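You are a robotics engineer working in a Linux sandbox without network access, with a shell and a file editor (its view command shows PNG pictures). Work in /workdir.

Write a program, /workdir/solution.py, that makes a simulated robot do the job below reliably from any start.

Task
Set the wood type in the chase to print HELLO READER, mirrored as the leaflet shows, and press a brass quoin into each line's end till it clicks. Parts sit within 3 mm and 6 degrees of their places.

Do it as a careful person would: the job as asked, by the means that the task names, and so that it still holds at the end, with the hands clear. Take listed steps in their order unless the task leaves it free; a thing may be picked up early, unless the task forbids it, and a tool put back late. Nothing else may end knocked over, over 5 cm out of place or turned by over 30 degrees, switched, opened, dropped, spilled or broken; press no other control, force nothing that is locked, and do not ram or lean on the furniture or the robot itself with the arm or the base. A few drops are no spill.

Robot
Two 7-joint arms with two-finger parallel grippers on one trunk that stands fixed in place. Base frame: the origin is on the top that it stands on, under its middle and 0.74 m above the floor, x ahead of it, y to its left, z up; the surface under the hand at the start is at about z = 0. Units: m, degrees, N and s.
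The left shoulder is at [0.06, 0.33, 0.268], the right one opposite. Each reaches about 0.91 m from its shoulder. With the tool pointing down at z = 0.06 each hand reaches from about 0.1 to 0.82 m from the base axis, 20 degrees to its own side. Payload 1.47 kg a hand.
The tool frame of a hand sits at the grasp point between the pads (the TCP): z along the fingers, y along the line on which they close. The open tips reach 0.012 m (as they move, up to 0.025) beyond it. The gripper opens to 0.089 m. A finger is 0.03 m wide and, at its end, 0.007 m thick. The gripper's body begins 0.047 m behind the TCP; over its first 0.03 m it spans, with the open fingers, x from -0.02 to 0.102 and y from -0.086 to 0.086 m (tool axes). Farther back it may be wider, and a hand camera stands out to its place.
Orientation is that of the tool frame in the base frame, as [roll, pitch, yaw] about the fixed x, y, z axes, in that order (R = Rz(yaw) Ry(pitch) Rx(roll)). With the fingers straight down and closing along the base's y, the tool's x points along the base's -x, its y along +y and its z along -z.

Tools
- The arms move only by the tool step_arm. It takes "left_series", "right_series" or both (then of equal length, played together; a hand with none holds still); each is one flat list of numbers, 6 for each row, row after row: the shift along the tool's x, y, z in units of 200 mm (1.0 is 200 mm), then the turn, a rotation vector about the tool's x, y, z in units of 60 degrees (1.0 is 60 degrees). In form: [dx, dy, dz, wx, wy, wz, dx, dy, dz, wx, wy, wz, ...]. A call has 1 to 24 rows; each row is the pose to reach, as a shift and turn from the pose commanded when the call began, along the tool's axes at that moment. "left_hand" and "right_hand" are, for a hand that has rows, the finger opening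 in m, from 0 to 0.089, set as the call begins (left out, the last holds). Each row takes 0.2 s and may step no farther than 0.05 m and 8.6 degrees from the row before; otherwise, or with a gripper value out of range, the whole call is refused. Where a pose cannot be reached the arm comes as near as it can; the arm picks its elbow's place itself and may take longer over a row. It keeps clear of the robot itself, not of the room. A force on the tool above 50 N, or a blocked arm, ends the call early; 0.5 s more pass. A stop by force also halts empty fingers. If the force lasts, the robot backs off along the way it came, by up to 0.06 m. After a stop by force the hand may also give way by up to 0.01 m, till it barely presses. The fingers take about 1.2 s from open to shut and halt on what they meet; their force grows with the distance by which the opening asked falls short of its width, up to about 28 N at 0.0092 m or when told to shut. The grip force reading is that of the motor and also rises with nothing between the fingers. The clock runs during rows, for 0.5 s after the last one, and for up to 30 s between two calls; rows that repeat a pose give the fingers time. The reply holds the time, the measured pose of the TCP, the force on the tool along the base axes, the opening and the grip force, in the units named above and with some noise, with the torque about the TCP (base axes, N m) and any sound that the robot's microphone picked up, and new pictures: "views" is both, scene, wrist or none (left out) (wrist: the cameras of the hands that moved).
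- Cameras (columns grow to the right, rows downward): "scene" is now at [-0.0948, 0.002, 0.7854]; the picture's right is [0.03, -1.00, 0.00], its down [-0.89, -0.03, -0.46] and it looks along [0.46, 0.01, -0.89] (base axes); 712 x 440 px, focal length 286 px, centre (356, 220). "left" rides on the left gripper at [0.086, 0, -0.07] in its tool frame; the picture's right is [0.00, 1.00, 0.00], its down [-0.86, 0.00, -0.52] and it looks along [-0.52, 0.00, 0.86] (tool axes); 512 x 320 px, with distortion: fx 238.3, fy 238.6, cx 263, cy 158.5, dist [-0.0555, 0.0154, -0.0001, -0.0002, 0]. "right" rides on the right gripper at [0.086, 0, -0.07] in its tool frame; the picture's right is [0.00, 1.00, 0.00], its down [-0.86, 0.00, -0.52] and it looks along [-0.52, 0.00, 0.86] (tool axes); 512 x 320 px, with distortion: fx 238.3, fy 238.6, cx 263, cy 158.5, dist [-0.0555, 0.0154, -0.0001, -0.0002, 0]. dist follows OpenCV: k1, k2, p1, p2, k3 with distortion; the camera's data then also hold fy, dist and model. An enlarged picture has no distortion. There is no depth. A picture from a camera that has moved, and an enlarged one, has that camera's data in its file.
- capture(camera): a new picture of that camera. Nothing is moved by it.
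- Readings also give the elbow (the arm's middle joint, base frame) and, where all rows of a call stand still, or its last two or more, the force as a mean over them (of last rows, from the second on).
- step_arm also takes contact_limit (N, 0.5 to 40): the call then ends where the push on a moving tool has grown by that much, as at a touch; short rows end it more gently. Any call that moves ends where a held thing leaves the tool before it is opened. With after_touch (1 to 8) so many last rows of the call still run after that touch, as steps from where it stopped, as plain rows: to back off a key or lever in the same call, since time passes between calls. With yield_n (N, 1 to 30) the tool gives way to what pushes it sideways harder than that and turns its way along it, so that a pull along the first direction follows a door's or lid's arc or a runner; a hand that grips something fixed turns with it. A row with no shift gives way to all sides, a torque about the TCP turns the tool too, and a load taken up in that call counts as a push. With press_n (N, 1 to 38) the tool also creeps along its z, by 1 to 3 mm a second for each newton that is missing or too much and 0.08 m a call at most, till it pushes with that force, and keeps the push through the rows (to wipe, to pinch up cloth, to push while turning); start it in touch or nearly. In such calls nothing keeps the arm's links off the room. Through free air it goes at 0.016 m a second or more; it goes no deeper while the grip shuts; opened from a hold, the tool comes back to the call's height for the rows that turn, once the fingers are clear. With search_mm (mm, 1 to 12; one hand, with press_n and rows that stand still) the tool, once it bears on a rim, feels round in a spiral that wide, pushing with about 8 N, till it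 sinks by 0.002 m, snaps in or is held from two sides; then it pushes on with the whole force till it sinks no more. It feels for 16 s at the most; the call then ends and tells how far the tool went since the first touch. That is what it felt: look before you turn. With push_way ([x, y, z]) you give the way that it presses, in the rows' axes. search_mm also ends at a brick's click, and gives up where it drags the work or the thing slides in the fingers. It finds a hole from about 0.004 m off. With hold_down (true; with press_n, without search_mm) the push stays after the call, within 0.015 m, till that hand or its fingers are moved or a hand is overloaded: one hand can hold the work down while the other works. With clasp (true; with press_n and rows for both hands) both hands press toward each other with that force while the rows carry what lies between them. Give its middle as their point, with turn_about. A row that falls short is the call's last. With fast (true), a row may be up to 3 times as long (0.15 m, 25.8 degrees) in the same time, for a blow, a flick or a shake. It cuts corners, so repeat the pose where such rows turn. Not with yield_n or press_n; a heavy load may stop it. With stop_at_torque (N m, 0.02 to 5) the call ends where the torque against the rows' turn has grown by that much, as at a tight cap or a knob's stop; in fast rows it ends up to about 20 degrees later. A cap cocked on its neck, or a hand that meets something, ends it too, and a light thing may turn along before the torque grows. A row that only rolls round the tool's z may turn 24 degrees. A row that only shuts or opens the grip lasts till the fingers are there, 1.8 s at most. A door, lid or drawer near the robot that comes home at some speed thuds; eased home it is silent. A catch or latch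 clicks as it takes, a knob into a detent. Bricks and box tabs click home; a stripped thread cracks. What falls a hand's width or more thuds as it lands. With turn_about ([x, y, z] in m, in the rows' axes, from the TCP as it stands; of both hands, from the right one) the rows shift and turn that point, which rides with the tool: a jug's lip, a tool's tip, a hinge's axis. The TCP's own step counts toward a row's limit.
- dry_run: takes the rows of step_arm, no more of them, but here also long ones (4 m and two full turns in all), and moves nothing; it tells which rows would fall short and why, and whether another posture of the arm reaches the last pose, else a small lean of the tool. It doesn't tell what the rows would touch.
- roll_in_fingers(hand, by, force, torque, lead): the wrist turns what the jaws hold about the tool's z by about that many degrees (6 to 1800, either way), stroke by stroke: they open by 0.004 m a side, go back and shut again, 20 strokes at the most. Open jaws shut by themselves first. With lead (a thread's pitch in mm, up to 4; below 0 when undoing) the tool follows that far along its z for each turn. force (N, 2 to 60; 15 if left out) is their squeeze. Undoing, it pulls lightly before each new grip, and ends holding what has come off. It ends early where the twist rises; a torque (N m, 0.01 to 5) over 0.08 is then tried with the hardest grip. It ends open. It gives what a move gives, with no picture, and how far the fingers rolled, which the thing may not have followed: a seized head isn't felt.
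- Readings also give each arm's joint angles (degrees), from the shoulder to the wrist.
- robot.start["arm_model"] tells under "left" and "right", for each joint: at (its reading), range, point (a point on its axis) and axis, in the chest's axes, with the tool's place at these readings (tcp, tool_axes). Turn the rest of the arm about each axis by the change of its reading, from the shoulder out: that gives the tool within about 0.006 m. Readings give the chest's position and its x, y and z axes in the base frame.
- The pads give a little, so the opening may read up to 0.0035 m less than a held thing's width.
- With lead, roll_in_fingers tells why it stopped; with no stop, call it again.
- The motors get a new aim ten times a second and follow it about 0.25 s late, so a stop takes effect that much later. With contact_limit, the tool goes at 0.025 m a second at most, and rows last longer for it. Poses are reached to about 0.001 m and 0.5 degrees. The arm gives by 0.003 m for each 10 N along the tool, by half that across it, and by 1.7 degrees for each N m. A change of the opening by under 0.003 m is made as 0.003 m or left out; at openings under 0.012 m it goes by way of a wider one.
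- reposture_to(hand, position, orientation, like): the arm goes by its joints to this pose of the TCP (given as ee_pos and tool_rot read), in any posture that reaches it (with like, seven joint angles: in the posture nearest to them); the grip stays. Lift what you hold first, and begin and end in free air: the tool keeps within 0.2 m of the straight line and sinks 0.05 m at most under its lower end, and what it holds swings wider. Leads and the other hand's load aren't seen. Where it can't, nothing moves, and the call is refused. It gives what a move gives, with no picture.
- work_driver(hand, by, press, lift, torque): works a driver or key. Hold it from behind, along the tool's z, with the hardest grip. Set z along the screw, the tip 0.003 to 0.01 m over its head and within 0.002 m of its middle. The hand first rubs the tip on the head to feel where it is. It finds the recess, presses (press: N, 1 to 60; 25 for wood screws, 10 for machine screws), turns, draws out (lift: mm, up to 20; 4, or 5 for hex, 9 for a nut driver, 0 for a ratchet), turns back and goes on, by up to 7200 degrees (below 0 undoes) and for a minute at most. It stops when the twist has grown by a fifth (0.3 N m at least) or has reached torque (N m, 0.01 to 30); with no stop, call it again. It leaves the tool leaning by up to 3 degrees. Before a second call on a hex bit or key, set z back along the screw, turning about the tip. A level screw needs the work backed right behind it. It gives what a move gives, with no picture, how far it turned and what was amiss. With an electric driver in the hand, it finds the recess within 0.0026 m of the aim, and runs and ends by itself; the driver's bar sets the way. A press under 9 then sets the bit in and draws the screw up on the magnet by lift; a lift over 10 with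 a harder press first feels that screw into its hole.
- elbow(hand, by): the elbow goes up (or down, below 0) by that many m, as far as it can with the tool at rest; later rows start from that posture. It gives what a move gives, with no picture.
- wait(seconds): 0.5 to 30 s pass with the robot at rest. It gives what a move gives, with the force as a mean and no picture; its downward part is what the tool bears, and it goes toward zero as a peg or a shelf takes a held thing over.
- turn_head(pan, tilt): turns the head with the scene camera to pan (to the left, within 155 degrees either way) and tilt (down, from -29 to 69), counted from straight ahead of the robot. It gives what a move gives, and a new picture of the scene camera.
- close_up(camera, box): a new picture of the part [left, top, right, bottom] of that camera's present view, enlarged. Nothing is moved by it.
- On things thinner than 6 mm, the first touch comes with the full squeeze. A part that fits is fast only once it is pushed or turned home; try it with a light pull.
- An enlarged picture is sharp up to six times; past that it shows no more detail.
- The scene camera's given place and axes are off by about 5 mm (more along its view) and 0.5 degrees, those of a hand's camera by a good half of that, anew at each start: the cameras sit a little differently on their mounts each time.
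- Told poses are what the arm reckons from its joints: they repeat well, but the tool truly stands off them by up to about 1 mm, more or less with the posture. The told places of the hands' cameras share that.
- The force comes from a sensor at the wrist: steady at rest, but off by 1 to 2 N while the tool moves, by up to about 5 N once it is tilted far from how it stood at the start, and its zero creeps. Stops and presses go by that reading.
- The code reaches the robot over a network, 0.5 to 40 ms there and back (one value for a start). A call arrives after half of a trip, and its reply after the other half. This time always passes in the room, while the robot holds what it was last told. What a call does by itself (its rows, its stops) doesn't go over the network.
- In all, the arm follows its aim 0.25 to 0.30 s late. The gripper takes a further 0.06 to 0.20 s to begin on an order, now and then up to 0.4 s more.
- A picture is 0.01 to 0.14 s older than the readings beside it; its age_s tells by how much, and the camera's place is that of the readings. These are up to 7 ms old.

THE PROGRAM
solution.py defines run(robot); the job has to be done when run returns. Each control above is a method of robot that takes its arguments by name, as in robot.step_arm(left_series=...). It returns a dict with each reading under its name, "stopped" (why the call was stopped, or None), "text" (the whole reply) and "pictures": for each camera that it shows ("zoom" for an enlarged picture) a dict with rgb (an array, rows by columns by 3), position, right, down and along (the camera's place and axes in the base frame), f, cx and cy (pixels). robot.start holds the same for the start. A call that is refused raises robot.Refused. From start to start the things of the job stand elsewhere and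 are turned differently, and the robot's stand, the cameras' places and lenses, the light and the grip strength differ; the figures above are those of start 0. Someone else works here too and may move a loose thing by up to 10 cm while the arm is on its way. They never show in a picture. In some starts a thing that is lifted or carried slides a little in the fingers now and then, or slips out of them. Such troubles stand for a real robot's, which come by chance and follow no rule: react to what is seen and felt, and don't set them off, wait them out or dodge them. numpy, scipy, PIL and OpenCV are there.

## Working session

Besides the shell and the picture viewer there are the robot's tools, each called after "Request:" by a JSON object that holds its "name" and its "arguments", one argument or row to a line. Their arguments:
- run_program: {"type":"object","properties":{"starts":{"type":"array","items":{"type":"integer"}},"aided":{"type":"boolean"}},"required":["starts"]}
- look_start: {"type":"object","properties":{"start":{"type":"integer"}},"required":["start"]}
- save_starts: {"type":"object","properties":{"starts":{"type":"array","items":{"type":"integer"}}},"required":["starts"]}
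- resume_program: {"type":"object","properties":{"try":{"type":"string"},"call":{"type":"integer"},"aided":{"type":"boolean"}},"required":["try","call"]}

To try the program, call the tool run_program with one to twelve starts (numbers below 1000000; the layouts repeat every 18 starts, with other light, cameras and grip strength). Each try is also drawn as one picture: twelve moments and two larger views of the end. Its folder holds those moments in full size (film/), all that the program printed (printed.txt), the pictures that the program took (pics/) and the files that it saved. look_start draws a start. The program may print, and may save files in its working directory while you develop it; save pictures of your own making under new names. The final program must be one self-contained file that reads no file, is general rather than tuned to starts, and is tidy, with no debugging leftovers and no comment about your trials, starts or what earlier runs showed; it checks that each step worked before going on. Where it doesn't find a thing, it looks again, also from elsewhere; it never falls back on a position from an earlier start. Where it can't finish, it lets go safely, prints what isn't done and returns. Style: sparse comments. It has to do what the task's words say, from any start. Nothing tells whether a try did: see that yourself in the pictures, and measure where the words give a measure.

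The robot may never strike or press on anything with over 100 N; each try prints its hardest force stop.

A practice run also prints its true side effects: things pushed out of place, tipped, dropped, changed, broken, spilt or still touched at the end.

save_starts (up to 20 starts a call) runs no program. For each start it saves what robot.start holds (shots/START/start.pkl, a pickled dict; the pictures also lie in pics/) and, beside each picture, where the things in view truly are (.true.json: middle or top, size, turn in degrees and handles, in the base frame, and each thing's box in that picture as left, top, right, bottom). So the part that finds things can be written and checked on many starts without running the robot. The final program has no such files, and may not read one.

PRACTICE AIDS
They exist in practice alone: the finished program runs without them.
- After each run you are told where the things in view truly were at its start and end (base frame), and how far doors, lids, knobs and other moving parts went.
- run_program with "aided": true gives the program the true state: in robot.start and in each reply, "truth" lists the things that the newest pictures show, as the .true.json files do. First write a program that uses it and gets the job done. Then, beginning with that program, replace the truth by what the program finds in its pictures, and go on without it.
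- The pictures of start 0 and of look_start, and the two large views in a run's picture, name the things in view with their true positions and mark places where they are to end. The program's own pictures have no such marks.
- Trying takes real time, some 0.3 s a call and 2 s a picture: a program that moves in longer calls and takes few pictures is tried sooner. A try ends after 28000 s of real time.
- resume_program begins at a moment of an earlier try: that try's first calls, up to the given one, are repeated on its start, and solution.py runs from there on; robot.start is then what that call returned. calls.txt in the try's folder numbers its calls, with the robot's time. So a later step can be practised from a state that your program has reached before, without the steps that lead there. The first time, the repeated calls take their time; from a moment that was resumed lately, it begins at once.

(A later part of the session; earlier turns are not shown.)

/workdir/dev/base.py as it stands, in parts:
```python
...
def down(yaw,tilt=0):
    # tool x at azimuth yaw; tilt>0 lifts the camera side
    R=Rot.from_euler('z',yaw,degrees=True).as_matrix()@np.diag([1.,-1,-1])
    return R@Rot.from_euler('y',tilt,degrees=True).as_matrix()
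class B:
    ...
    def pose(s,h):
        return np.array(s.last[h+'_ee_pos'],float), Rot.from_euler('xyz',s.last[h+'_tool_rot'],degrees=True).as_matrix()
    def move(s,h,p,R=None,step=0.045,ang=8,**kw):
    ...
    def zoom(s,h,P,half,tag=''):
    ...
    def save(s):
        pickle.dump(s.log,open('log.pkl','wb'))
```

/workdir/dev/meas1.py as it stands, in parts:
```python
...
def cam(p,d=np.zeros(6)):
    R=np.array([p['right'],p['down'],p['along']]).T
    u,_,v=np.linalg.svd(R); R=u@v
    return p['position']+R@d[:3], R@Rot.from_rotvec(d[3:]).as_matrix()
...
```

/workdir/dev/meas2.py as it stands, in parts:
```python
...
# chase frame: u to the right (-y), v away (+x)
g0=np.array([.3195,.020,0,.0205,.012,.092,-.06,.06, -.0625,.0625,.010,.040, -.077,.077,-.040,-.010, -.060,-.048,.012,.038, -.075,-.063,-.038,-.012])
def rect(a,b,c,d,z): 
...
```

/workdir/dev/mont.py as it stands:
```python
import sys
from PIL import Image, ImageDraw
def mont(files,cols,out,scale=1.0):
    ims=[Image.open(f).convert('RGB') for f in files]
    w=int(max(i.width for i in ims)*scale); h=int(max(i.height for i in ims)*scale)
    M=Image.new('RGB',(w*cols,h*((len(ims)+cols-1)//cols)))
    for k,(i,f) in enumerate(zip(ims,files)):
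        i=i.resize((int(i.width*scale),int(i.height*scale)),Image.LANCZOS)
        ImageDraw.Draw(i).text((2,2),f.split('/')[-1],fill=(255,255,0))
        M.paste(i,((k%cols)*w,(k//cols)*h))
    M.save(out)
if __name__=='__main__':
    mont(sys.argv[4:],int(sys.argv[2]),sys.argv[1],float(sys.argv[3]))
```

```bash
cd /workdir; python3 -c "
import pickle,cv2,numpy as np
L=pickle.load(open('runs/005_start0/log.pkl','rb'))
X=[l for l in L if l['tag']!='c']
ims=[]
for l in X:
    im=np.ascontiguousarray(l['pic']['rgb'][:,96:416]); cv2.putText(im,l['tag'][7:],(2,14),0,.5,(255,255,0)); ims.append(cv2.resize(im,(220,220),interpolation=cv2.INTER_AREA))
ims=ims[0::2]+ims[1::2]
cv2.imwrite('/tmp/a.png',np.vstack([np.hstack(ims[i:i+7]) for i in range(0,28,7)])[...,::-1])
"
sed -e "s#^names=#L=pickle.load(open('runs/005_start0/log.pkl','rb')); C=[l for l in L if l['tag']=='c' and l['h']==sys.argv[1]]\nnames=#" -e "s/g0=np.array(\[.3195,.020,0,.0205,.012,/g0=np.array([.3195,.020,0,.0195,.0105,/" dev/meas2.py > dev/meas3.py; python3 dev/meas3.py right | cut -c1-700| tail -3; cp /tmp/a.png /tmp/b.png;  python3 dev/meas3.py left | tail -3
python3 -c "
import pickle,cv2,numpy as np
L=pickle.load(open('runs/005_start0/log.pkl','rb'))
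X=[l for l in L if l['tag']!='c']
ims=[]
for l in X:
    im=np.ascontiguousarray(l['pic']['rgb'][:,96:416]); cv2.putText(im,l['tag'][7:],(2,14),0,.5,(255,255,0)); ims.append(cv2.resize(im,(220,220),interpolation=cv2.INTER_AREA))
ims=ims[0::2]+ims[1::2]
cv2.imwrite('/tmp/c.png',np.vstack([np.hstack(ims[i:i+7]) for i in range(0,28,7)])[...,::-1])
"
```

```text
1832 0.4771918639417805 [np.float64(0.5), np.float64(0.67), np.float64(0.33), np.float64(0.14), np.float64(0.25), np.float64(1.04), np.float64(0.61), np.float64(0.27), np.float64(0.58), np.float64(0.61)]
1745 0.44883652830118503 [np.float64(0.46), np.float64(0.8), np.float64(0.3), np.float64(0.19), np.float64(0.27), np.float64(0.7), np.float64(0.53), np.float64(0.35), np.float64(0.59), np.float64(0.58)]
{'x': 318.88, 'y': 20.27, 'yaw': 1.47, 'zt': 17.83, 'zf': 8.15, 'ow': 95.47, 'oh0': -59.46, 'oh1': 62.37, 's1a': -65.47, 's1b': 63.67, 's1c': 10.51, 's1d': 41.78, 's2a': -81.15, 's2b': 79.38, 's2c': -41.67, 's2d': -10.51, 'b1a': -63.14, 'b1b': -50.73, 'b1c': 13.27, 'b1d': 39.17, 'b2a': -78.68, 'b2b': -66.5, 'b2c': -38.93, 'b2d': -12.9} [-0.43169724 -1.80051316 -3.05100304 -4.52901284  3.59100647 -6.10175472]
1963 0.3365845480158912 [np.float64(0.5), np.float64(0.28), np.float64(0.3), np.float64(0.26), np.float64(0.68), np.float64(0.27), np.float64(0.24), np.float64(0.4), np.float64(0.51), np.float64(0.39)]
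1955 0.30194554673993923 [np.float64(0.5), np.float64(0.27), np.float64(0.27), np.float64(0.25), np.float64(0.59), np.float64(0.25), np.float64(0.26), np.float64(0.49), np.float64(0.51), np.float64(0.49)]
{'x': 319.05, 'y': 20.16, 'yaw': 1.85, 'zt': 16.26, 'zf': 7.22, 'ow': 94.54, 'oh0': -59.02, 'oh1': 61.94, 's1a': -64.82, 's1b': 63.14, 's1c': 10.42, 's1d': 41.43, 's2a': -80.51, 's2b': 78.44, 's2c': -41.33, 's2d': -10.42, 'b1a': -62.09, 'b1b': -50.02, 'b1c': 10.95, 'b1d': 38.76, 'b2a': -77.68, 'b2b': -65.58, 'b2c': -38.77, 'b2d': -12.92} [ 2.38829382  1.71670379  2.50400191 -2.62250937 -7.00729093  2.65687402]
```

View /tmp/c.png

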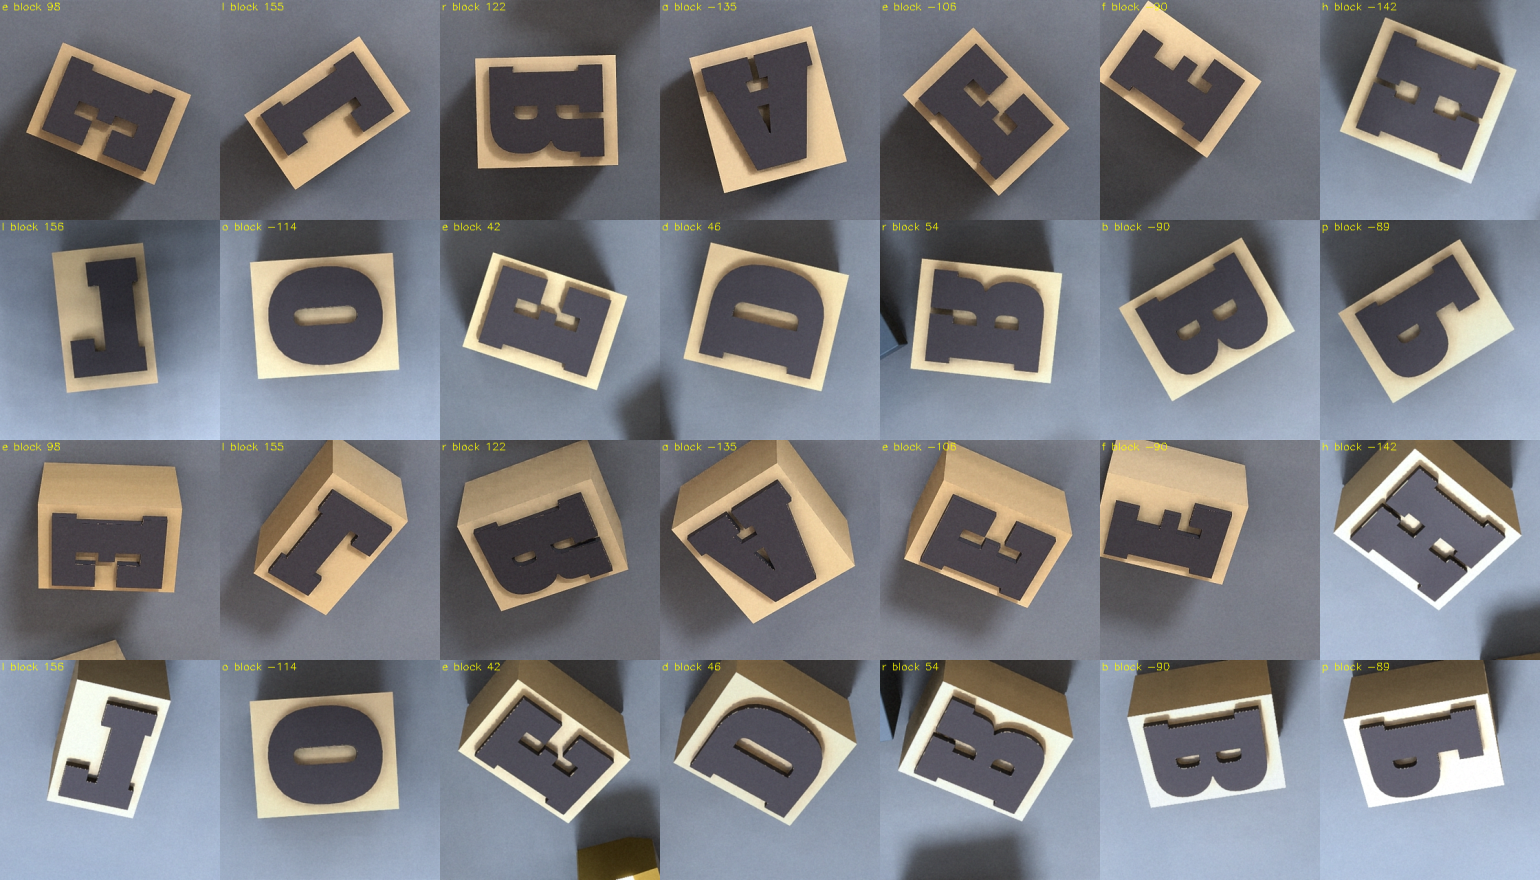

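View /workdir/runs/005_start0/film.png

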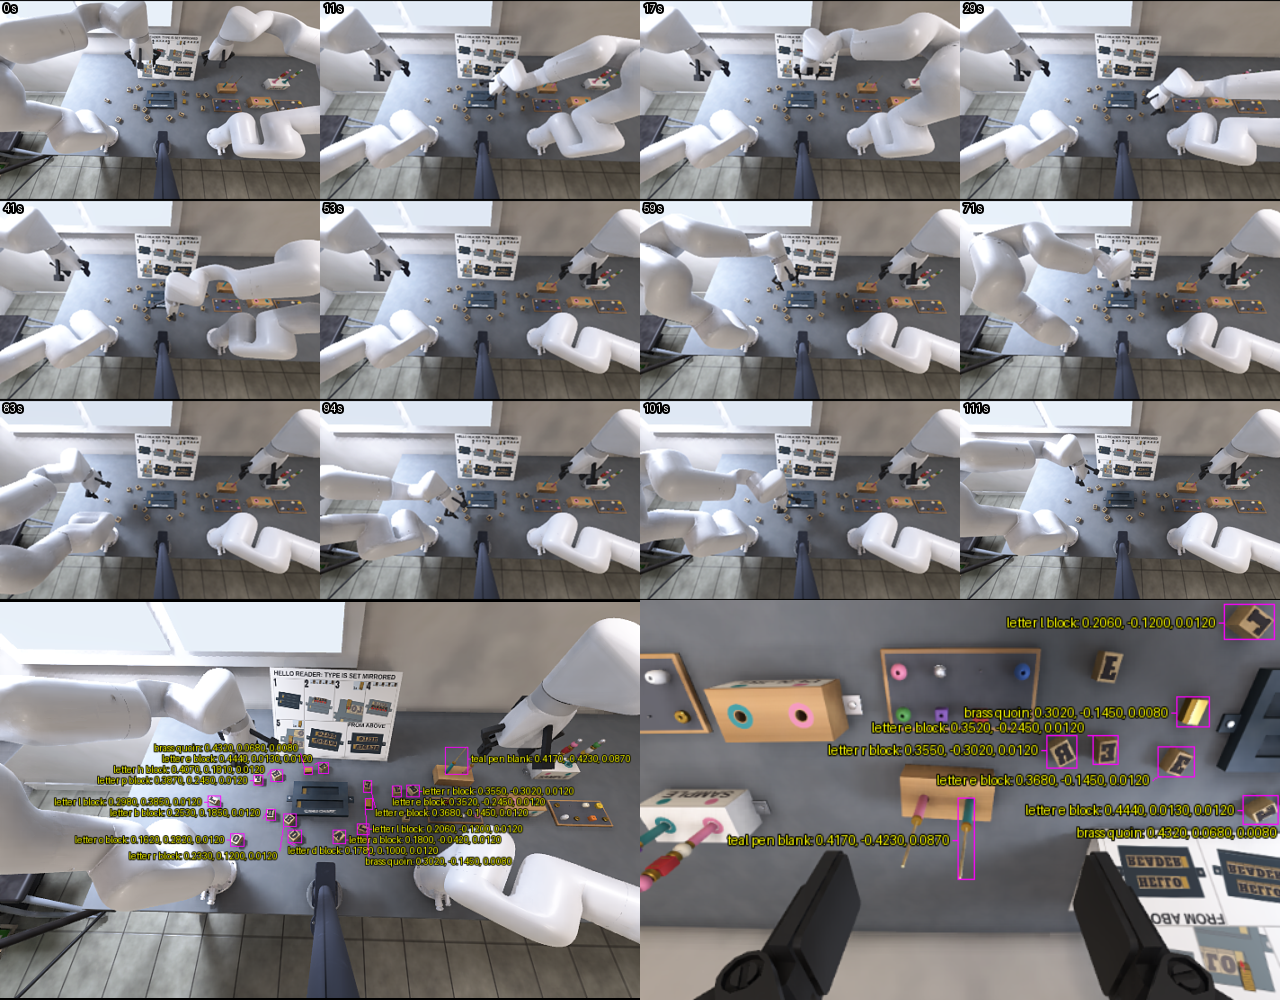

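```bash
cd /workdir; cat > dev/truths.py <<'E'
import json,glob,numpy as np
def truth(s):
    th={}
    for f in glob.glob(f'/workdir/shots/{s}/pics/*.true.json'):
        for t in json.load(open(f))['things']:
            th[(t['name'],tuple(t['centre']))]=t
    return list(th.values())
E
python3 - <<'E'
import sys; sys.path.insert(0,'/workdir/dev')
from truths import *
import cv2,pickle
ims=[]
for s in range(18):
    im=np.full((330,380,3),255,np.uint8)
    f=lambda x,y:(int(190-y*300),int(270-x*300))
    for y in (-.33,.33): cv2.circle(im,f(.06,y),19,(0,0,0))
    cv2.circle(im,f(0,0),15,(0,0,0))
    T=truth(s); P=[t for t in T if 'letter' in t['name'] or 'quoin' in t['name']]
    for t in T:
        a=np.radians(t['yaw']); w,h=t['size'][:2]
        if 'quoin' in t['name']: w=.02
        c=[np.array(t['centre'][:2])+np.array([[np.cos(a),-np.sin(a)],[np.sin(a),np.cos(a)]])@[i*w/2,j*h/2] for i,j in ((1,1),(1,-1),(-1,-1),(-1,1))]
        cv2.polylines(im,[np.array([f(*p) for p in c])],True,(0,0,255) if 'quoin' in t['name'] else (0,0,0))
        if 'letter' in t['name']: cv2.putText(im,t['name'][7],(f(*t['centre'][:2])[0]+6,f(*t['centre'][:2])[1]),0,.4,(255,0,0))
    cv2.putText(im,str(s),(5,20),0,.7,(0,0,0)); ims.append(im)
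    X=np.array([t['centre'][:2] for t in P]); D=np.linalg.norm(X[:,None]-X,axis=2)+np.eye(len(X))
    st=pickle.load(open(f'/workdir/shots/{s}/start.pkl','rb'))
    print(s,len(P),'min pair %.3f mast %.3f base %.3f'%(D.min(),np.linalg.norm(X,axis=1).min(),min(np.linalg.norm(X-[.06,y],axis=1).min() for y in(-.33,.33))),'z',set(t['foot_top_z'][0] for t in P),[(t['centre'],t['yaw']) for t in T if 'leaflet' in t['name']],st['left_ee_pos'],st['right_ee_pos'],st['head pan, tilt'],st['arm_model']['left']['point'][0],st['chest position'], [(t['yaw'],t['tilt']) for t in P if 'quoin' in t['name']])
cv2.imwrite('/tmp/a.png',np.vstack([np.hstack(ims[i:i+5]+[np.zeros_like(ims[0])]*(5-len(ims[i:i+5]))) for i in range(0,18,5)]))
E
```

```text
0 13 min pair 0.056 mast 0.185 base 0.113 z {0.0} [] [0.3779, 0.103, 0.2902] [0.4343, -0.2809, 0.24] [1.8, 62.7] [0.06, 0.33, 0.0] [-0.0, 0.0001, 0.2682] [(-172.0, 90), (-95.0, 90)]
1 15 min pair 0.054 mast 0.175 base 0.183 z {0.0} [([0.632, 0.025, 0.133], -90.0)] [0.3357, 0.2011, 0.3485] [0.3836, -0.0786, 0.3174] [3.4, 63.5] [0.06, 0.33, 0.0] [0.0002, -0.0, 0.2681] [(155.0, 90), (-85.0, 90)]
2 14 min pair 0.055 mast 0.149 base 0.143 z {0.0} [([0.519, 0.047, 0.133], -45.0)] [0.3888, -0.0462, 0.3034] [0.3844, -0.5168, 0.3491] [-23.7, 68.0] [0.06, 0.33, 0.0] [-0.0001, -0.0002, 0.268] [(69.0, 90), (144.0, 90)]
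3 15 min pair 0.056 mast 0.147 base 0.163 z {0.0} [([0.632, -0.082, 0.133], -45.0)] [0.4956, -0.0006, 0.2634] [0.3948, -0.5048, 0.3488] [-24.4, 63.2] [0.06, 0.33, 0.0] [0.0002, 0.0001, 0.268] [(47.0, 90), (-106.0, 90)]
4 15 min pair 0.062 mast 0.121 base 0.215 z {0.0} [([0.612, 0.102, 0.133], -90.0)] [0.4228, 0.1881, 0.2843] [0.4494, -0.1124, 0.268] [4.1, 66.5] [0.06, 0.33, 0.0] [0.0001, -0.0001, 0.2679] [(-92.0, 90), (126.0, 90)]
5 14 min pair 0.062 mast 0.213 base 0.148 z {0.0} [([0.593, 0.112, 0.133], -91.0)] [0.4257, 0.1802, 0.3065] [0.4134, -0.2087, 0.2838] [3.8, 61.5] [0.06, 0.33, 0.0] [0.0, 0.0001, 0.268] [(170.0, 90), (72.0, 90)]
6 15 min pair 0.063 mast 0.156 base 0.138 z {0.0} [([0.628, 0.115, 0.133], -91.0)] [0.419, 0.4846, 0.3066] [0.4623, -0.0072, 0.3137] [14.8, 60.9] [0.06, 0.33, 0.0] [-0.0, -0.0001, 0.268] [(79.0, 90), (-25.0, 90)]
7 13 min pair 0.064 mast 0.114 base 0.092 z {0.0} [([0.571, 0.11, 0.133], -88.0)] [0.375, 0.111, 0.3296] [0.3857, -0.2558, 0.3113] [17.3, 66.9] [0.06, 0.33, 0.0] [-0.0001, 0.0001, 0.268] [(52.0, 90), (145.0, 90)]
8 13 min pair 0.063 mast 0.133 base 0.109 z {0.0} [] [0.366, 0.14, 0.3364] [0.5763, -0.3286, 0.2438] [-5.3, 61.5] [0.06, 0.33, 0.0] [0.0, -0.0002, 0.268] [(-19.0, 90), (-44.0, 90)]
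9 15 min pair 0.055 mast 0.156 base 0.095 z {0.0} [([0.615, -0.043, 0.133], -95.0)] [0.4536, 0.2821, 0.2488] [0.3818, -0.0861, 0.3374] [4.8, 63.5] [0.06, 0.33, 0.0] [-0.0, -0.0001, 0.2681] [(-4.0, 90), (166.0, 90)]
10 15 min pair 0.046 mast 0.193 base 0.166 z {0.0} [([0.597, -0.002, 0.133], -94.0)] [0.3768, 0.107, 0.3481] [0.352, -0.172, 0.3475] [2.0, 63.0] [0.06, 0.33, 0.0] [-0.0001, 0.0001, 0.2679] [(69.0, 90), (-16.0, 90)]
11 13 min pair 0.070 mast 0.156 base 0.142 z {0.0} [([0.565, 0.041, 0.133], -44.0)] [0.4627, 0.0043, 0.243] [0.4197, -0.4106, 0.2684] [-12.0, 67.2] [0.06, 0.33, 0.0] [-0.0001, 0.0, 0.268] [(-74.0, 90), (104.0, 90)]
12 15 min pair 0.072 mast 0.104 base 0.160 z {0.0} [] [0.3884, -0.0512, 0.2879] [0.3587, -0.5312, 0.32] [-29.0, 61.7] [0.06, 0.33, 0.0] [-0.0002, -0.0001, 0.2681] [(99.0, 90), (-110.0, 90)]
13 14 min pair 0.060 mast 0.112 base 0.186 z {0.0} [([0.622, 0.021, 0.133], -89.0)] [0.3796, 0.2656, 0.3045] [0.453, -0.0933, 0.2663] [19.0, 63.8] [0.06, 0.33, 0.0] [-0.0, -0.0001, 0.2678] [(-7.0, 90), (154.0, 90)]
14 15 min pair 0.063 mast 0.087 base 0.190 z {0.0} [([0.611, 0.026, 0.133], -95.0)] [0.4749, 0.2456, 0.2443] [0.3816, -0.0863, 0.2892] [13.8, 66.8] [0.06, 0.33, 0.0] [0.0, 0.0, 0.2681] [(122.0, 90), (-171.0, 90)]
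15 15 min pair 0.059 mast 0.166 base 0.114 z {0.0} [([0.626, -0.043, 0.133], -41.0)] [0.4625, -0.0093, 0.3061] [0.3588, -0.5536, 0.3389] [-26.7, 63.0] [0.06, 0.33, 0.0] [0.0, -0.0001, 0.2679] [(-112.0, 90), (-29.0, 90)]
16 15 min pair 0.056 mast 0.102 base 0.178 z {0.0} [([0.539, 0.003, 0.133], -51.0)] [0.461, -0.0394, 0.2193] [0.3366, -0.417, 0.3466] [-26.6, 61.0] [0.06, 0.33, 0.0] [0.0, 0.0, 0.2681] [(-12.0, 90), (-145.0, 90)]
17 16 min pair 0.056 mast 0.161 base 0.125 z {0.0} [] [0.356, 0.1628, 0.3461] [0.3736, -0.1186, 0.3196] [0.2, 63.6] [0.06, 0.33, 0.0] [-0.0001, 0.0, 0.268] [(107.0, 90), (130.0, 90)]
```

View /tmp/a.png

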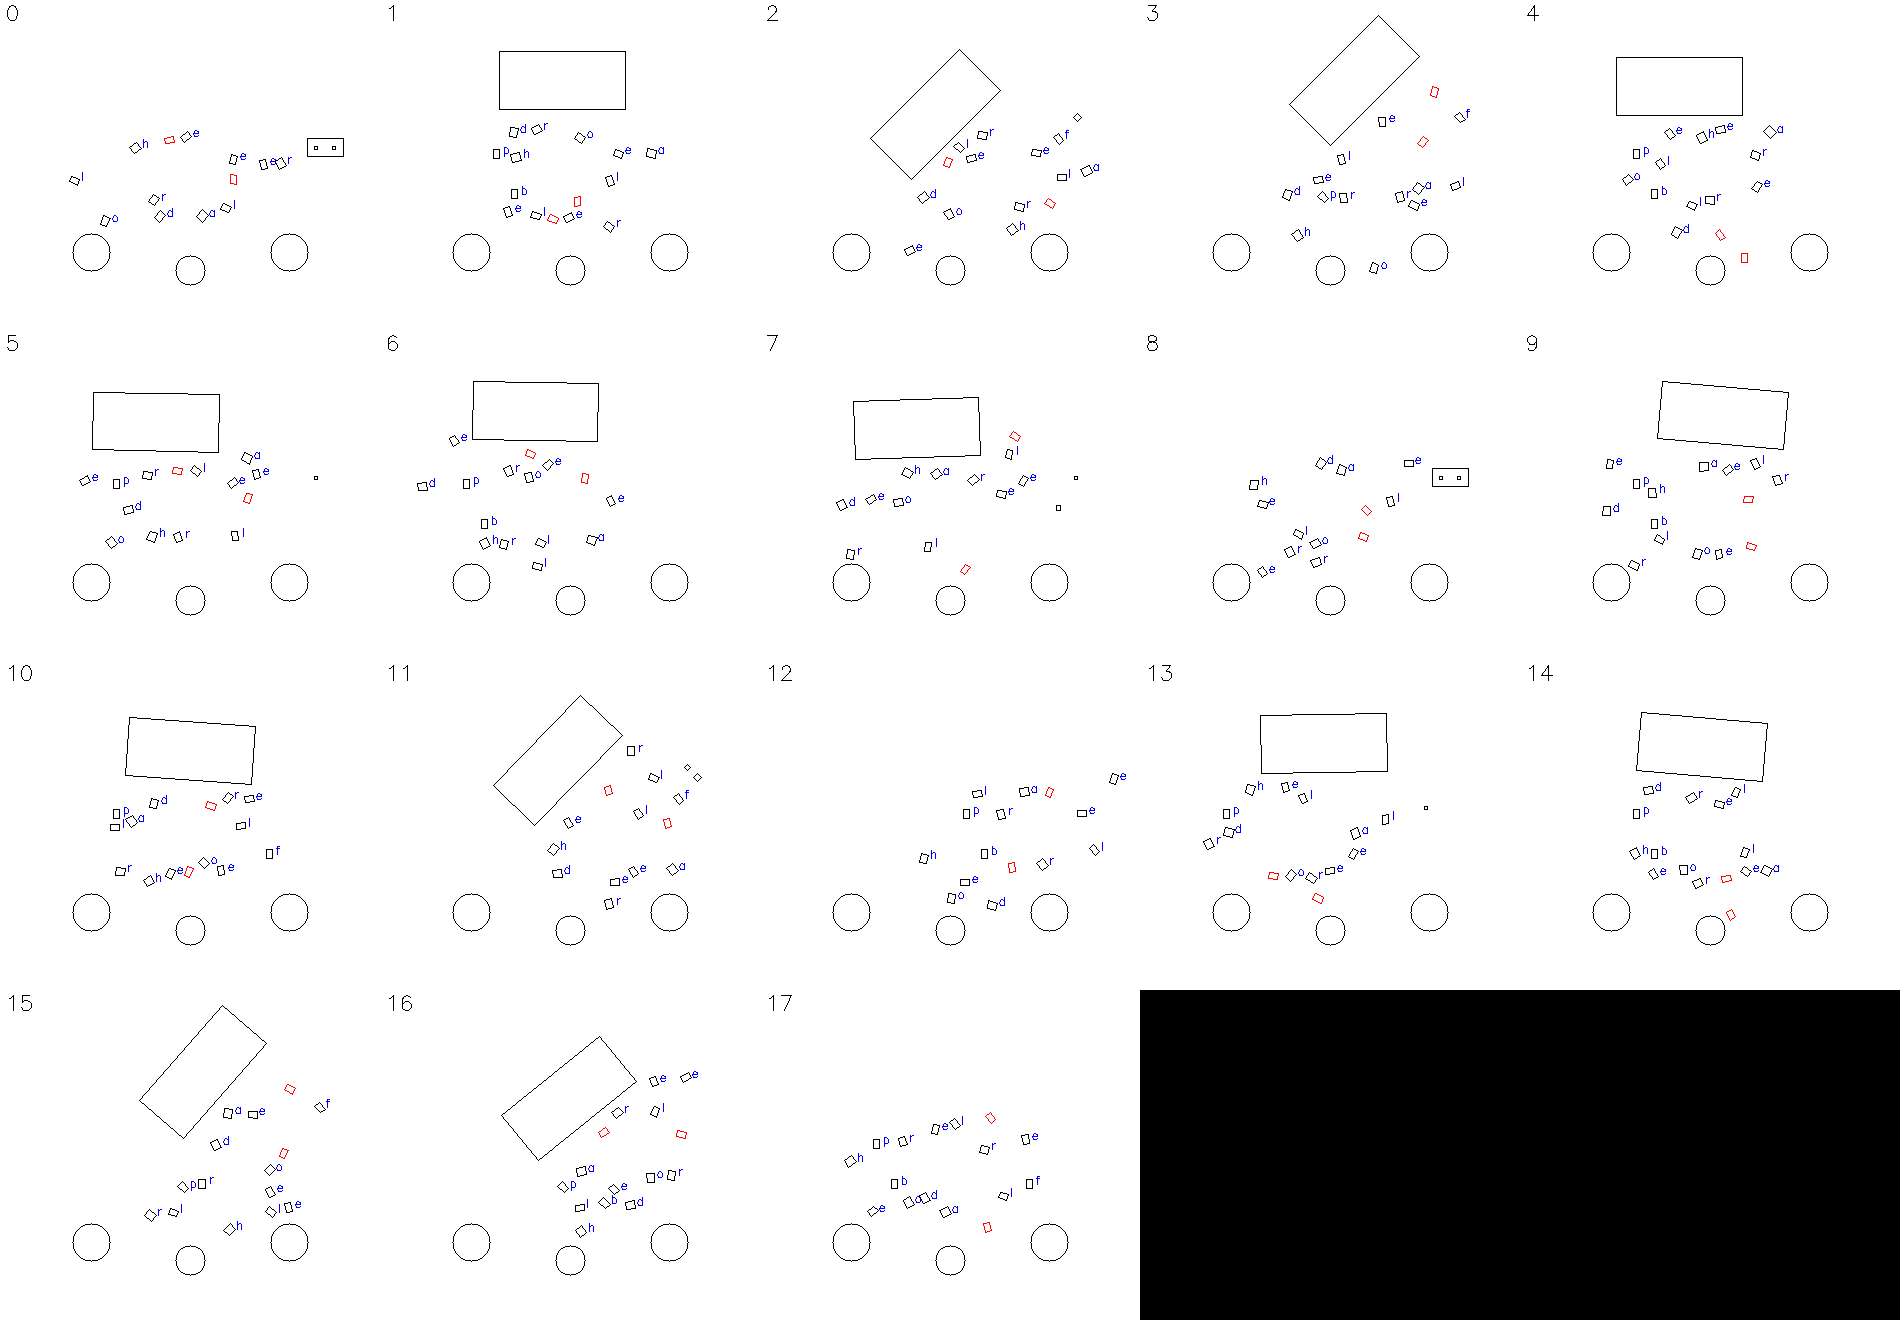

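```bash
cd /workdir; cat dev/base.py > solution.py; cat >> solution.py <<'E'
def dry(b,h,way):
    p0,R0=b.pose(h); rows=[]
    for p,R in way:
        rows+=list(R0.T@(np.array(p)-p0)/0.2)+list(Rot.from_matrix(R0.T@R).as_rotvec(degrees=True)/60)
    try:
        r=b.r.dry_run(**{h+'_series':[float(x) for x in rows]})
        print('DRY',{k:v for k,v in r.items() if k not in('truth','pictures')})
    except b.r.Refused as e: print('refused',e)
def run(robot):
    b=B(robot)
    b.move('right',[0.3,-0.3,0.28],down(150))
    b.move('left',[0.3,0.2,0.2],down(-120))
    dry(b,'left',[([0.2,0.1,0.1],down(-120)),([0.2,0.1,0.035],down(-120))])
    dry(b,'left',[([0.162,0.282,0.1],down(-100)),([0.162,0.282,0.035],down(-100))])
    dry(b,'left',[([0.09,0.0,0.1],down(-60)),([0.09,0.0,0.035],down(-60))])
    dry(b,'left',[([0.09,0.0,0.1],down(-179)),([0.09,0.0,0.035],down(-179))])
    dry(b,'left',[([0.3,0.2,0.2],down(-170)),([0.3,0.2,0.2],down(120)),([0.3,0.2,0.2],down(65))])
    b.move('left',[0.33,0.29,0.1],down(-90))
    for op in (0.089,0.06,0.045,0.036,0.03,0.02,0.0):
        b.move('left',[0.32,0.28,0.032],down(-90),hand=op)
        robot.wait(seconds=1)
        r=b.move('left',[0.32,0.28,0.005],down(-90),contact_limit=3,step=0.003)
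        print(op,r['left_opening'],r['left_ee_pos'],r['left_contact_force'],r['time_s'])
        r=robot.wait(seconds=1); b.last=r; print('   ',r['left_ee_pos'],r['left_contact_force'])
    print(r['text'])
    b.move('left',[0.3,0.15,0.2],down(-90),hand=0.04)
    R=down(-90,59)
    b.move('right',[0.3,-0.2,0.3],down(120))
    b.move('right',[0.3,-0.12,0.2],down(90,-0)@Rot.from_euler('y',0,degrees=True).as_matrix())
    b.move('right',[0.3,-0.18,0.25],down(90,0)@Rot.from_euler('y',45,degrees=True).as_matrix())
    b.move('right',[0.3,-0.2,0.3],down(90,115))
    print(b.last['text'])
    for yaw,op in ((-90,0.04),(0,0.04),(-180,0.03),(-90,0.089)):
        b.move('left',[0.3,0.12,0.22],down(yaw),hand=op)
        print(b.last['left_joint angles'])
        r=robot.capture(camera='right'); b.log.append(dict(tag='full',pic=r['pictures']['right'],pose=b.pose('left')))
        b.zoom('right',[0.3,0.12,0.27],0.09,'g'); b.log[-1]['pose']=b.pose('left')
    b.save()
E
```

```text
(no output)
```

Request:
{"name": "run_program", "arguments": {
  "starts": [0],
  "aided": true
}}

```text
start 0: the program ran to its end; ended at 66 s after 53 calls; force stops 0; side effects: none; picture: runs/006_start0/film.png
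truly, at the start (base frame, m): letter h block middle [0.407, 0.181, 0.012], turned -142.0 degrees; letter e block middle [0.352, -0.245, 0.012], turned 98.0 degrees; letter l block middle [0.298, 0.385, 0.012], turned 156.0 degrees; letter l block middle [0.206, -0.12, 0.012], turned 155.0 degrees; letter o block middle [0.162, 0.282, 0.012], turned -114.0 degrees; letter r block middle [0.355, -0.302, 0.012], turned 122.0 degrees; letter e block middle [0.444, 0.013, 0.012], turned 42.0 degrees; letter a block middle [0.18, -0.042, 0.012], turned -135.0 degrees; letter d block middle [0.178, 0.1, 0.012], turned 46.0 degrees; letter e block middle [0.368, -0.145, 0.012], turned -106.0 degrees; letter r block middle [0.233, 0.12, 0.012], turned 54.0 degrees; brass quoin middle [0.432, 0.068, 0.008], turned -172.0 degrees; brass quoin middle [0.302, -0.145, 0.008], turned -95.0 degrees; teal pen blank middle [0.407, -0.42, 0.087], turned -90.0 degrees; pink pen blank middle [0.407, -0.48, 0.087], turned -90.0 degrees; pen blank holder middle [0.408, -0.45, 0.02], turned -90.0 degrees
truly, at the end (base frame, m): letter h block middle [0.407, 0.181, 0.012], turned -142.0 degrees; letter e block middle [0.352, -0.245, 0.012], turned 98.0 degrees; letter l block middle [0.298, 0.385, 0.012], turned 156.0 degrees; letter l block middle [0.206, -0.12, 0.012], turned 155.0 degrees; letter o block middle [0.162, 0.282, 0.012], turned -114.0 degrees; letter r block middle [0.355, -0.302, 0.012], turned 122.0 degrees; letter e block middle [0.444, 0.013, 0.012], turned 42.0 degrees; letter a block middle [0.18, -0.042, 0.012], turned -135.0 degrees; letter d block middle [0.178, 0.1, 0.012], turned 46.0 degrees; letter e block middle [0.368, -0.145, 0.012], turned -106.0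 degrees; letter r block middle [0.233, 0.12, 0.012], turned 54.0 degrees; brass quoin middle [0.432, 0.068, 0.008], turned -172.0 degrees; brass quoin middle [0.302, -0.145, 0.008], turned -95.0 degrees; letter b block middle [0.253, 0.185, 0.012], turned -90.0 degrees; letter p block middle [0.387, 0.245, 0.012], turned -89.0 degrees; letter f block middle [0.253, -0.265, 0.012], turned -95.0 degrees
mmanded pose now lies on the row's line, as far along as the tool got
0.03 0.0305 [0.3207, 0.2801, 0.0245] [0.1, 0.2, 0.6] 33.6
    [0.3208, 0.28, 0.0245] [0.0, 0.2, 0.5]
stopped stopped in row 4 (left hand): the force on the tool changed by as much as was asked; the commanded pose now lies on the row's line, as far along as the tool got
0.02 0.0205 [0.3199, 0.28, 0.025] [0.3, 0.0, 0.7] 39.4
    [0.3199, 0.28, 0.025] [0.3, 0.0, 0.5]
stopped stopped in row 5 (left hand): the force on the tool changed by as much as was asked; the commanded pose now lies on the row's line, as far along as the tool got
0.0 0.0 [0.3201, 0.2802, 0.0242] [0.4, 0.4, 0.6] 45.2
    [0.32, 0.2802, 0.0242] [0.4, 0.5, 0.4]
time_s: 46.8
left_ee_pos: [0.32, 0.2802, 0.0242]
left_tool_rot: [180.0, 0.0, -90.4]
left_contact_force: [0.4, 0.5, 0.4]
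left_mean force: [0.4, 0.45, 0.45]
left_ft_torque: [-0.07, 0.06, 0.0]
left_opening: 0.0
left_gripper_force: 20.2
left_joint angles: [20.6, -10.7, -11.5, 170.3, -6.1, 20.3, -75.5]
left_elbow: [0.06, 0.3411, 0.5649]
right_ee_pos: [0.2996, -0.2999, 0.2793]
right_tool_rot: [180.0, 0.0, 149.9]
right_contact_force: [0.3, -0.2, -0.2]
right_mean force: [0.23, -0.02, -0.02]
right_ft_torque: [0.03, 0.05, -0.01]
right_opening: 0.0888
right_gripper_force: 0.1
right_joint angles: [60.6, -62.2, -33.0, 145.0, -28.8, 92.5, -107.6]
right_elbow: [-0.0318, -0.5522, 0.4441]
chest position: [-0.0, 0.0001, 0.2682]
chest axes: [[1.0, 0.0, 0.0], [0.0, 1.0, 0.0], [0.0, 0.0, 1.0]]
head pan, tilt: [1.8, 62.7]
time_s: 55.2
left_ee_pos: [0.3, 0.1502, 0.1999]
left_tool_rot: [-180.0, 0.0, -90.0]
left_contact_force: [0.1, -0.2, -0.2]
left_ft_torque: [0.02, 0.02, 0.01]
left_opening: 0.04
left_gripper_force: 0.1
left_joint angles: [32.5, -32.7, 4.0, 151.3, 2.5, 61.4, -55.4]
left_elbow: [-0.038, 0.3878, 0.543]
right_ee_pos: [0.3004, -0.1998, 0.3008]
right_tool_rot: [0.6, -65.1, -90.5]
right_contact_force: [0.5, -2.5, 0.6]
right_ft_torque: [-0.27, -0.02, 0.1]
right_opening: 0.0888
right_gripper_force: 0.0
right_joint angles: [50.4, -93.7, -104.8, 167.4, 15.1, 55.8, -108.1]
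right_elbow: [-0.0871, -0.5869, 0.2361]
right joints allow a turn about the tool's z of: [330.0, -90.0]
chest position: [-0.0, 0.0001, 0.2682]
chest axes: [[1.0, 0.0, 0.0], [0.0, 1.0, 0.0], [0.0, 0.0, 1.0]]
head pan, tilt: [1.8, 62.7]
[33.8, -29.5, 6.7, 145.7, 3.6, 63.9, -52.0]
[15.6, -32.0, 22.6, 145.3, 13.0, 65.2, 29.9]
[-35.7, -66.5, 55.7, 141.4, 49.4, 90.4, 175.2]
[-44.8, -78.3, 56.1, 139.7, 56.0, 101.2, 175.4]
```

```bash
cd /workdir; grep -v '^stopped' runs/006_start0/printed.txt | head -20 | cut -c1-900; python3 dev/mont.py /tmp/a.png 4 0.9 $(ls runs/006_start0/pics/*.png | tail -8)
```

```text
DRY {'stopped': None, 'text': 'every row is in reach', 'every row is in reach': ''}
DRY {'stopped': None, 'text': "left hand would fall short: row 1, 2 (row 1: the arm would meet the robot's body; short by 0.05 m and 5.0 degrees; no clear posture reaches the last pose from here)", 'left hand would fall short': "row 1, 2 (row 1: the arm would meet the robot's body; short by 0.05 m and 5.0 degrees; no clear posture reaches the last pose from here)"}
DRY {'stopped': None, 'text': "left hand would fall short: row 2 (row 2: the arm would meet the robot's body; short by 0.027 m and 0.0 degrees; no clear posture reaches the last pose from here)", 'left hand would fall short': "row 2 (row 2: the arm would meet the robot's body; short by 0.027 m and 0.0 degrees; no clear posture reaches the last pose from here)"}
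DRY {'stopped': None, 'text': "left hand would fall short: row 1, 2 (row 1: the arm would meet the robot's body; short by 0.021 m and 4.0 degrees; no clear posture reaches the last pose from here; it does with the tool turned by [0.0, 15.0, 0.0] degrees about the base axes)", 'left hand would fall short': "row 1, 2 (row 1: the arm would meet the robot's body; short by 0.021 m and 4.0 degrees; no clear posture reaches the last pose from here; it does with the tool turned by [0.0, 15.0, 0.0] degrees about the base axes)"}
DRY {'stopped': None, 'text': 'left hand would fall short: row 3 (row 3: joint 2, 7 at its end (1 is at the shoulder); short by 0.002 m and 17.0 degrees; another posture of the arm reaches the last pose)', 'left hand would fall short': 'row 3 (row 3: joint 2, 7 at its end (1 is at the shoulder); short by 0.002 m and 17.0 degrees; another posture of the arm reaches the last pose)'}
0.089 0.0888 [0.3203, 0.2805, 0.0118] [0.0, 0.0, 1.1] 10.0
    [0.3203, 0.2793, 0.012] [0.3, -0.3, 0.6]
0.06 0.0516 [0.3207, 0.2796, 0.0225] [0.3, 0.2, 3.5] 16.1
    [0.3203, 0.2798, 0.0208] [0.3, -0.5, 0.5]
0.045 0.0451 [0.3198, 0.2799, 0.0233] [0.0, -0.1, 1.3] 22.0
    [0.3198, 0.2799, 0.0233] [0.1, -0.5, 1.1]
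0.036 0.0365 [0.3193, 0.2799, 0.0243] [-0.1, -0.3, 1.0] 27.8
    [0.3193, 0.2799, 0.0243] [0.0, -0.4, 0.9]
0.03 0.0305 [0.3207, 0.2801, 0.0245] [0.1, 0.2, 0.6] 33.6
    [0.3208, 0.28, 0.0245] [0.0, 0.2, 0.5]
0.02 0.0205 [0.3199, 0.28, 0.025] [0.3, 0.0, 0.7] 39.4
    [0.3199, 0.28, 0.025] [0.3, 0.0, 0.5]
0.0 0.0 [0.3201, 0.2802, 0.0242] [0.4, 0.4, 0.6] 45.2
    [0.32, 0.2802, 0.0242] [0.4, 0.5, 0.4]
time_s: 46.8
```

View /tmp/a.png

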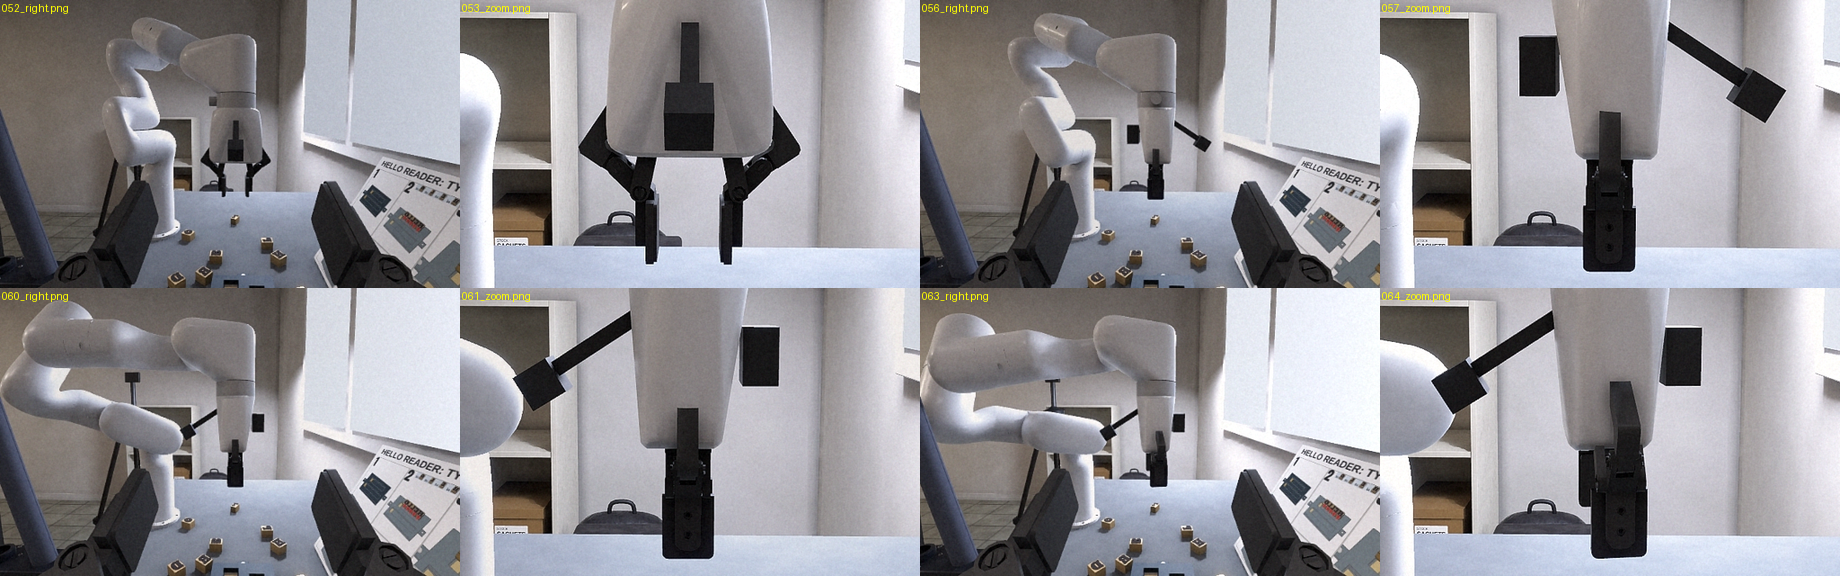

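```bash
cd /workdir; cat > dev/grip.py <<'E'
import sys; sys.path.insert(0,'dev')
from meas1 import *
L=pickle.load(open('runs/006_start0/log.pkl','rb'))
d=np.array([-0.43,-1.8,-3.05,-4.5,3.6,-6.1])/1000
def projd(p,P):
    c,R=cam(p,d); q=(P-c)@R; x=q[...,:2]/q[...,2:]
    if 'dist' in p:
        r2=(x**2).sum(-1,keepdims=True); x=x*(1+p['dist'][0]*r2+p['dist'][1]*r2*r2)
    return x*p['f']+[p['cx']-.5,p['cy']-.5]
out=[]
for k,ax,S,rng in ((1,1,4,(-100,100,-140,30)),(3,0,4,(-70,130,-140,30)),(0,1,2,(-200,200,-310,30)),(2,0,2,(-200,200,-310,30))):
    l=L[k]; p,R=l['pose']
    a,z=np.meshgrid(np.arange(rng[0],rng[1],1/S),np.arange(rng[2],rng[3],1/S))
    P=p+a[...,None]/1000*R[:,ax]+z[...,None]/1000*R[:,2]
    uv=projd(l['pic'],P).astype(np.float32)
    im=cv2.remap(l['pic']['rgb'],uv[...,0],uv[...,1],cv2.INTER_CUBIC)
    im=(255*(im/255.)**.7).astype(np.uint8)
    st=80//S
    for v in range(-400,400,st):
        x=(v-rng[0])*S; cv2.line(im,(x,0),(x,999),(255,0,0),1); cv2.putText(im,str(v),(x+2,12),0,.4,(255,255,0))
        y=(v-rng[2])*S; cv2.line(im,(0,y),(999,y),(255,0,0),1); cv2.putText(im,str(v),(2,y-2),0,.4,(255,255,0))
    out.append(im)
cv2.imwrite('/tmp/a.png',np.vstack([np.hstack(out[:2]),np.hstack(out[2:])])[...,::-1])
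E
python3 dev/grip.py
```

```text
(no output)
```

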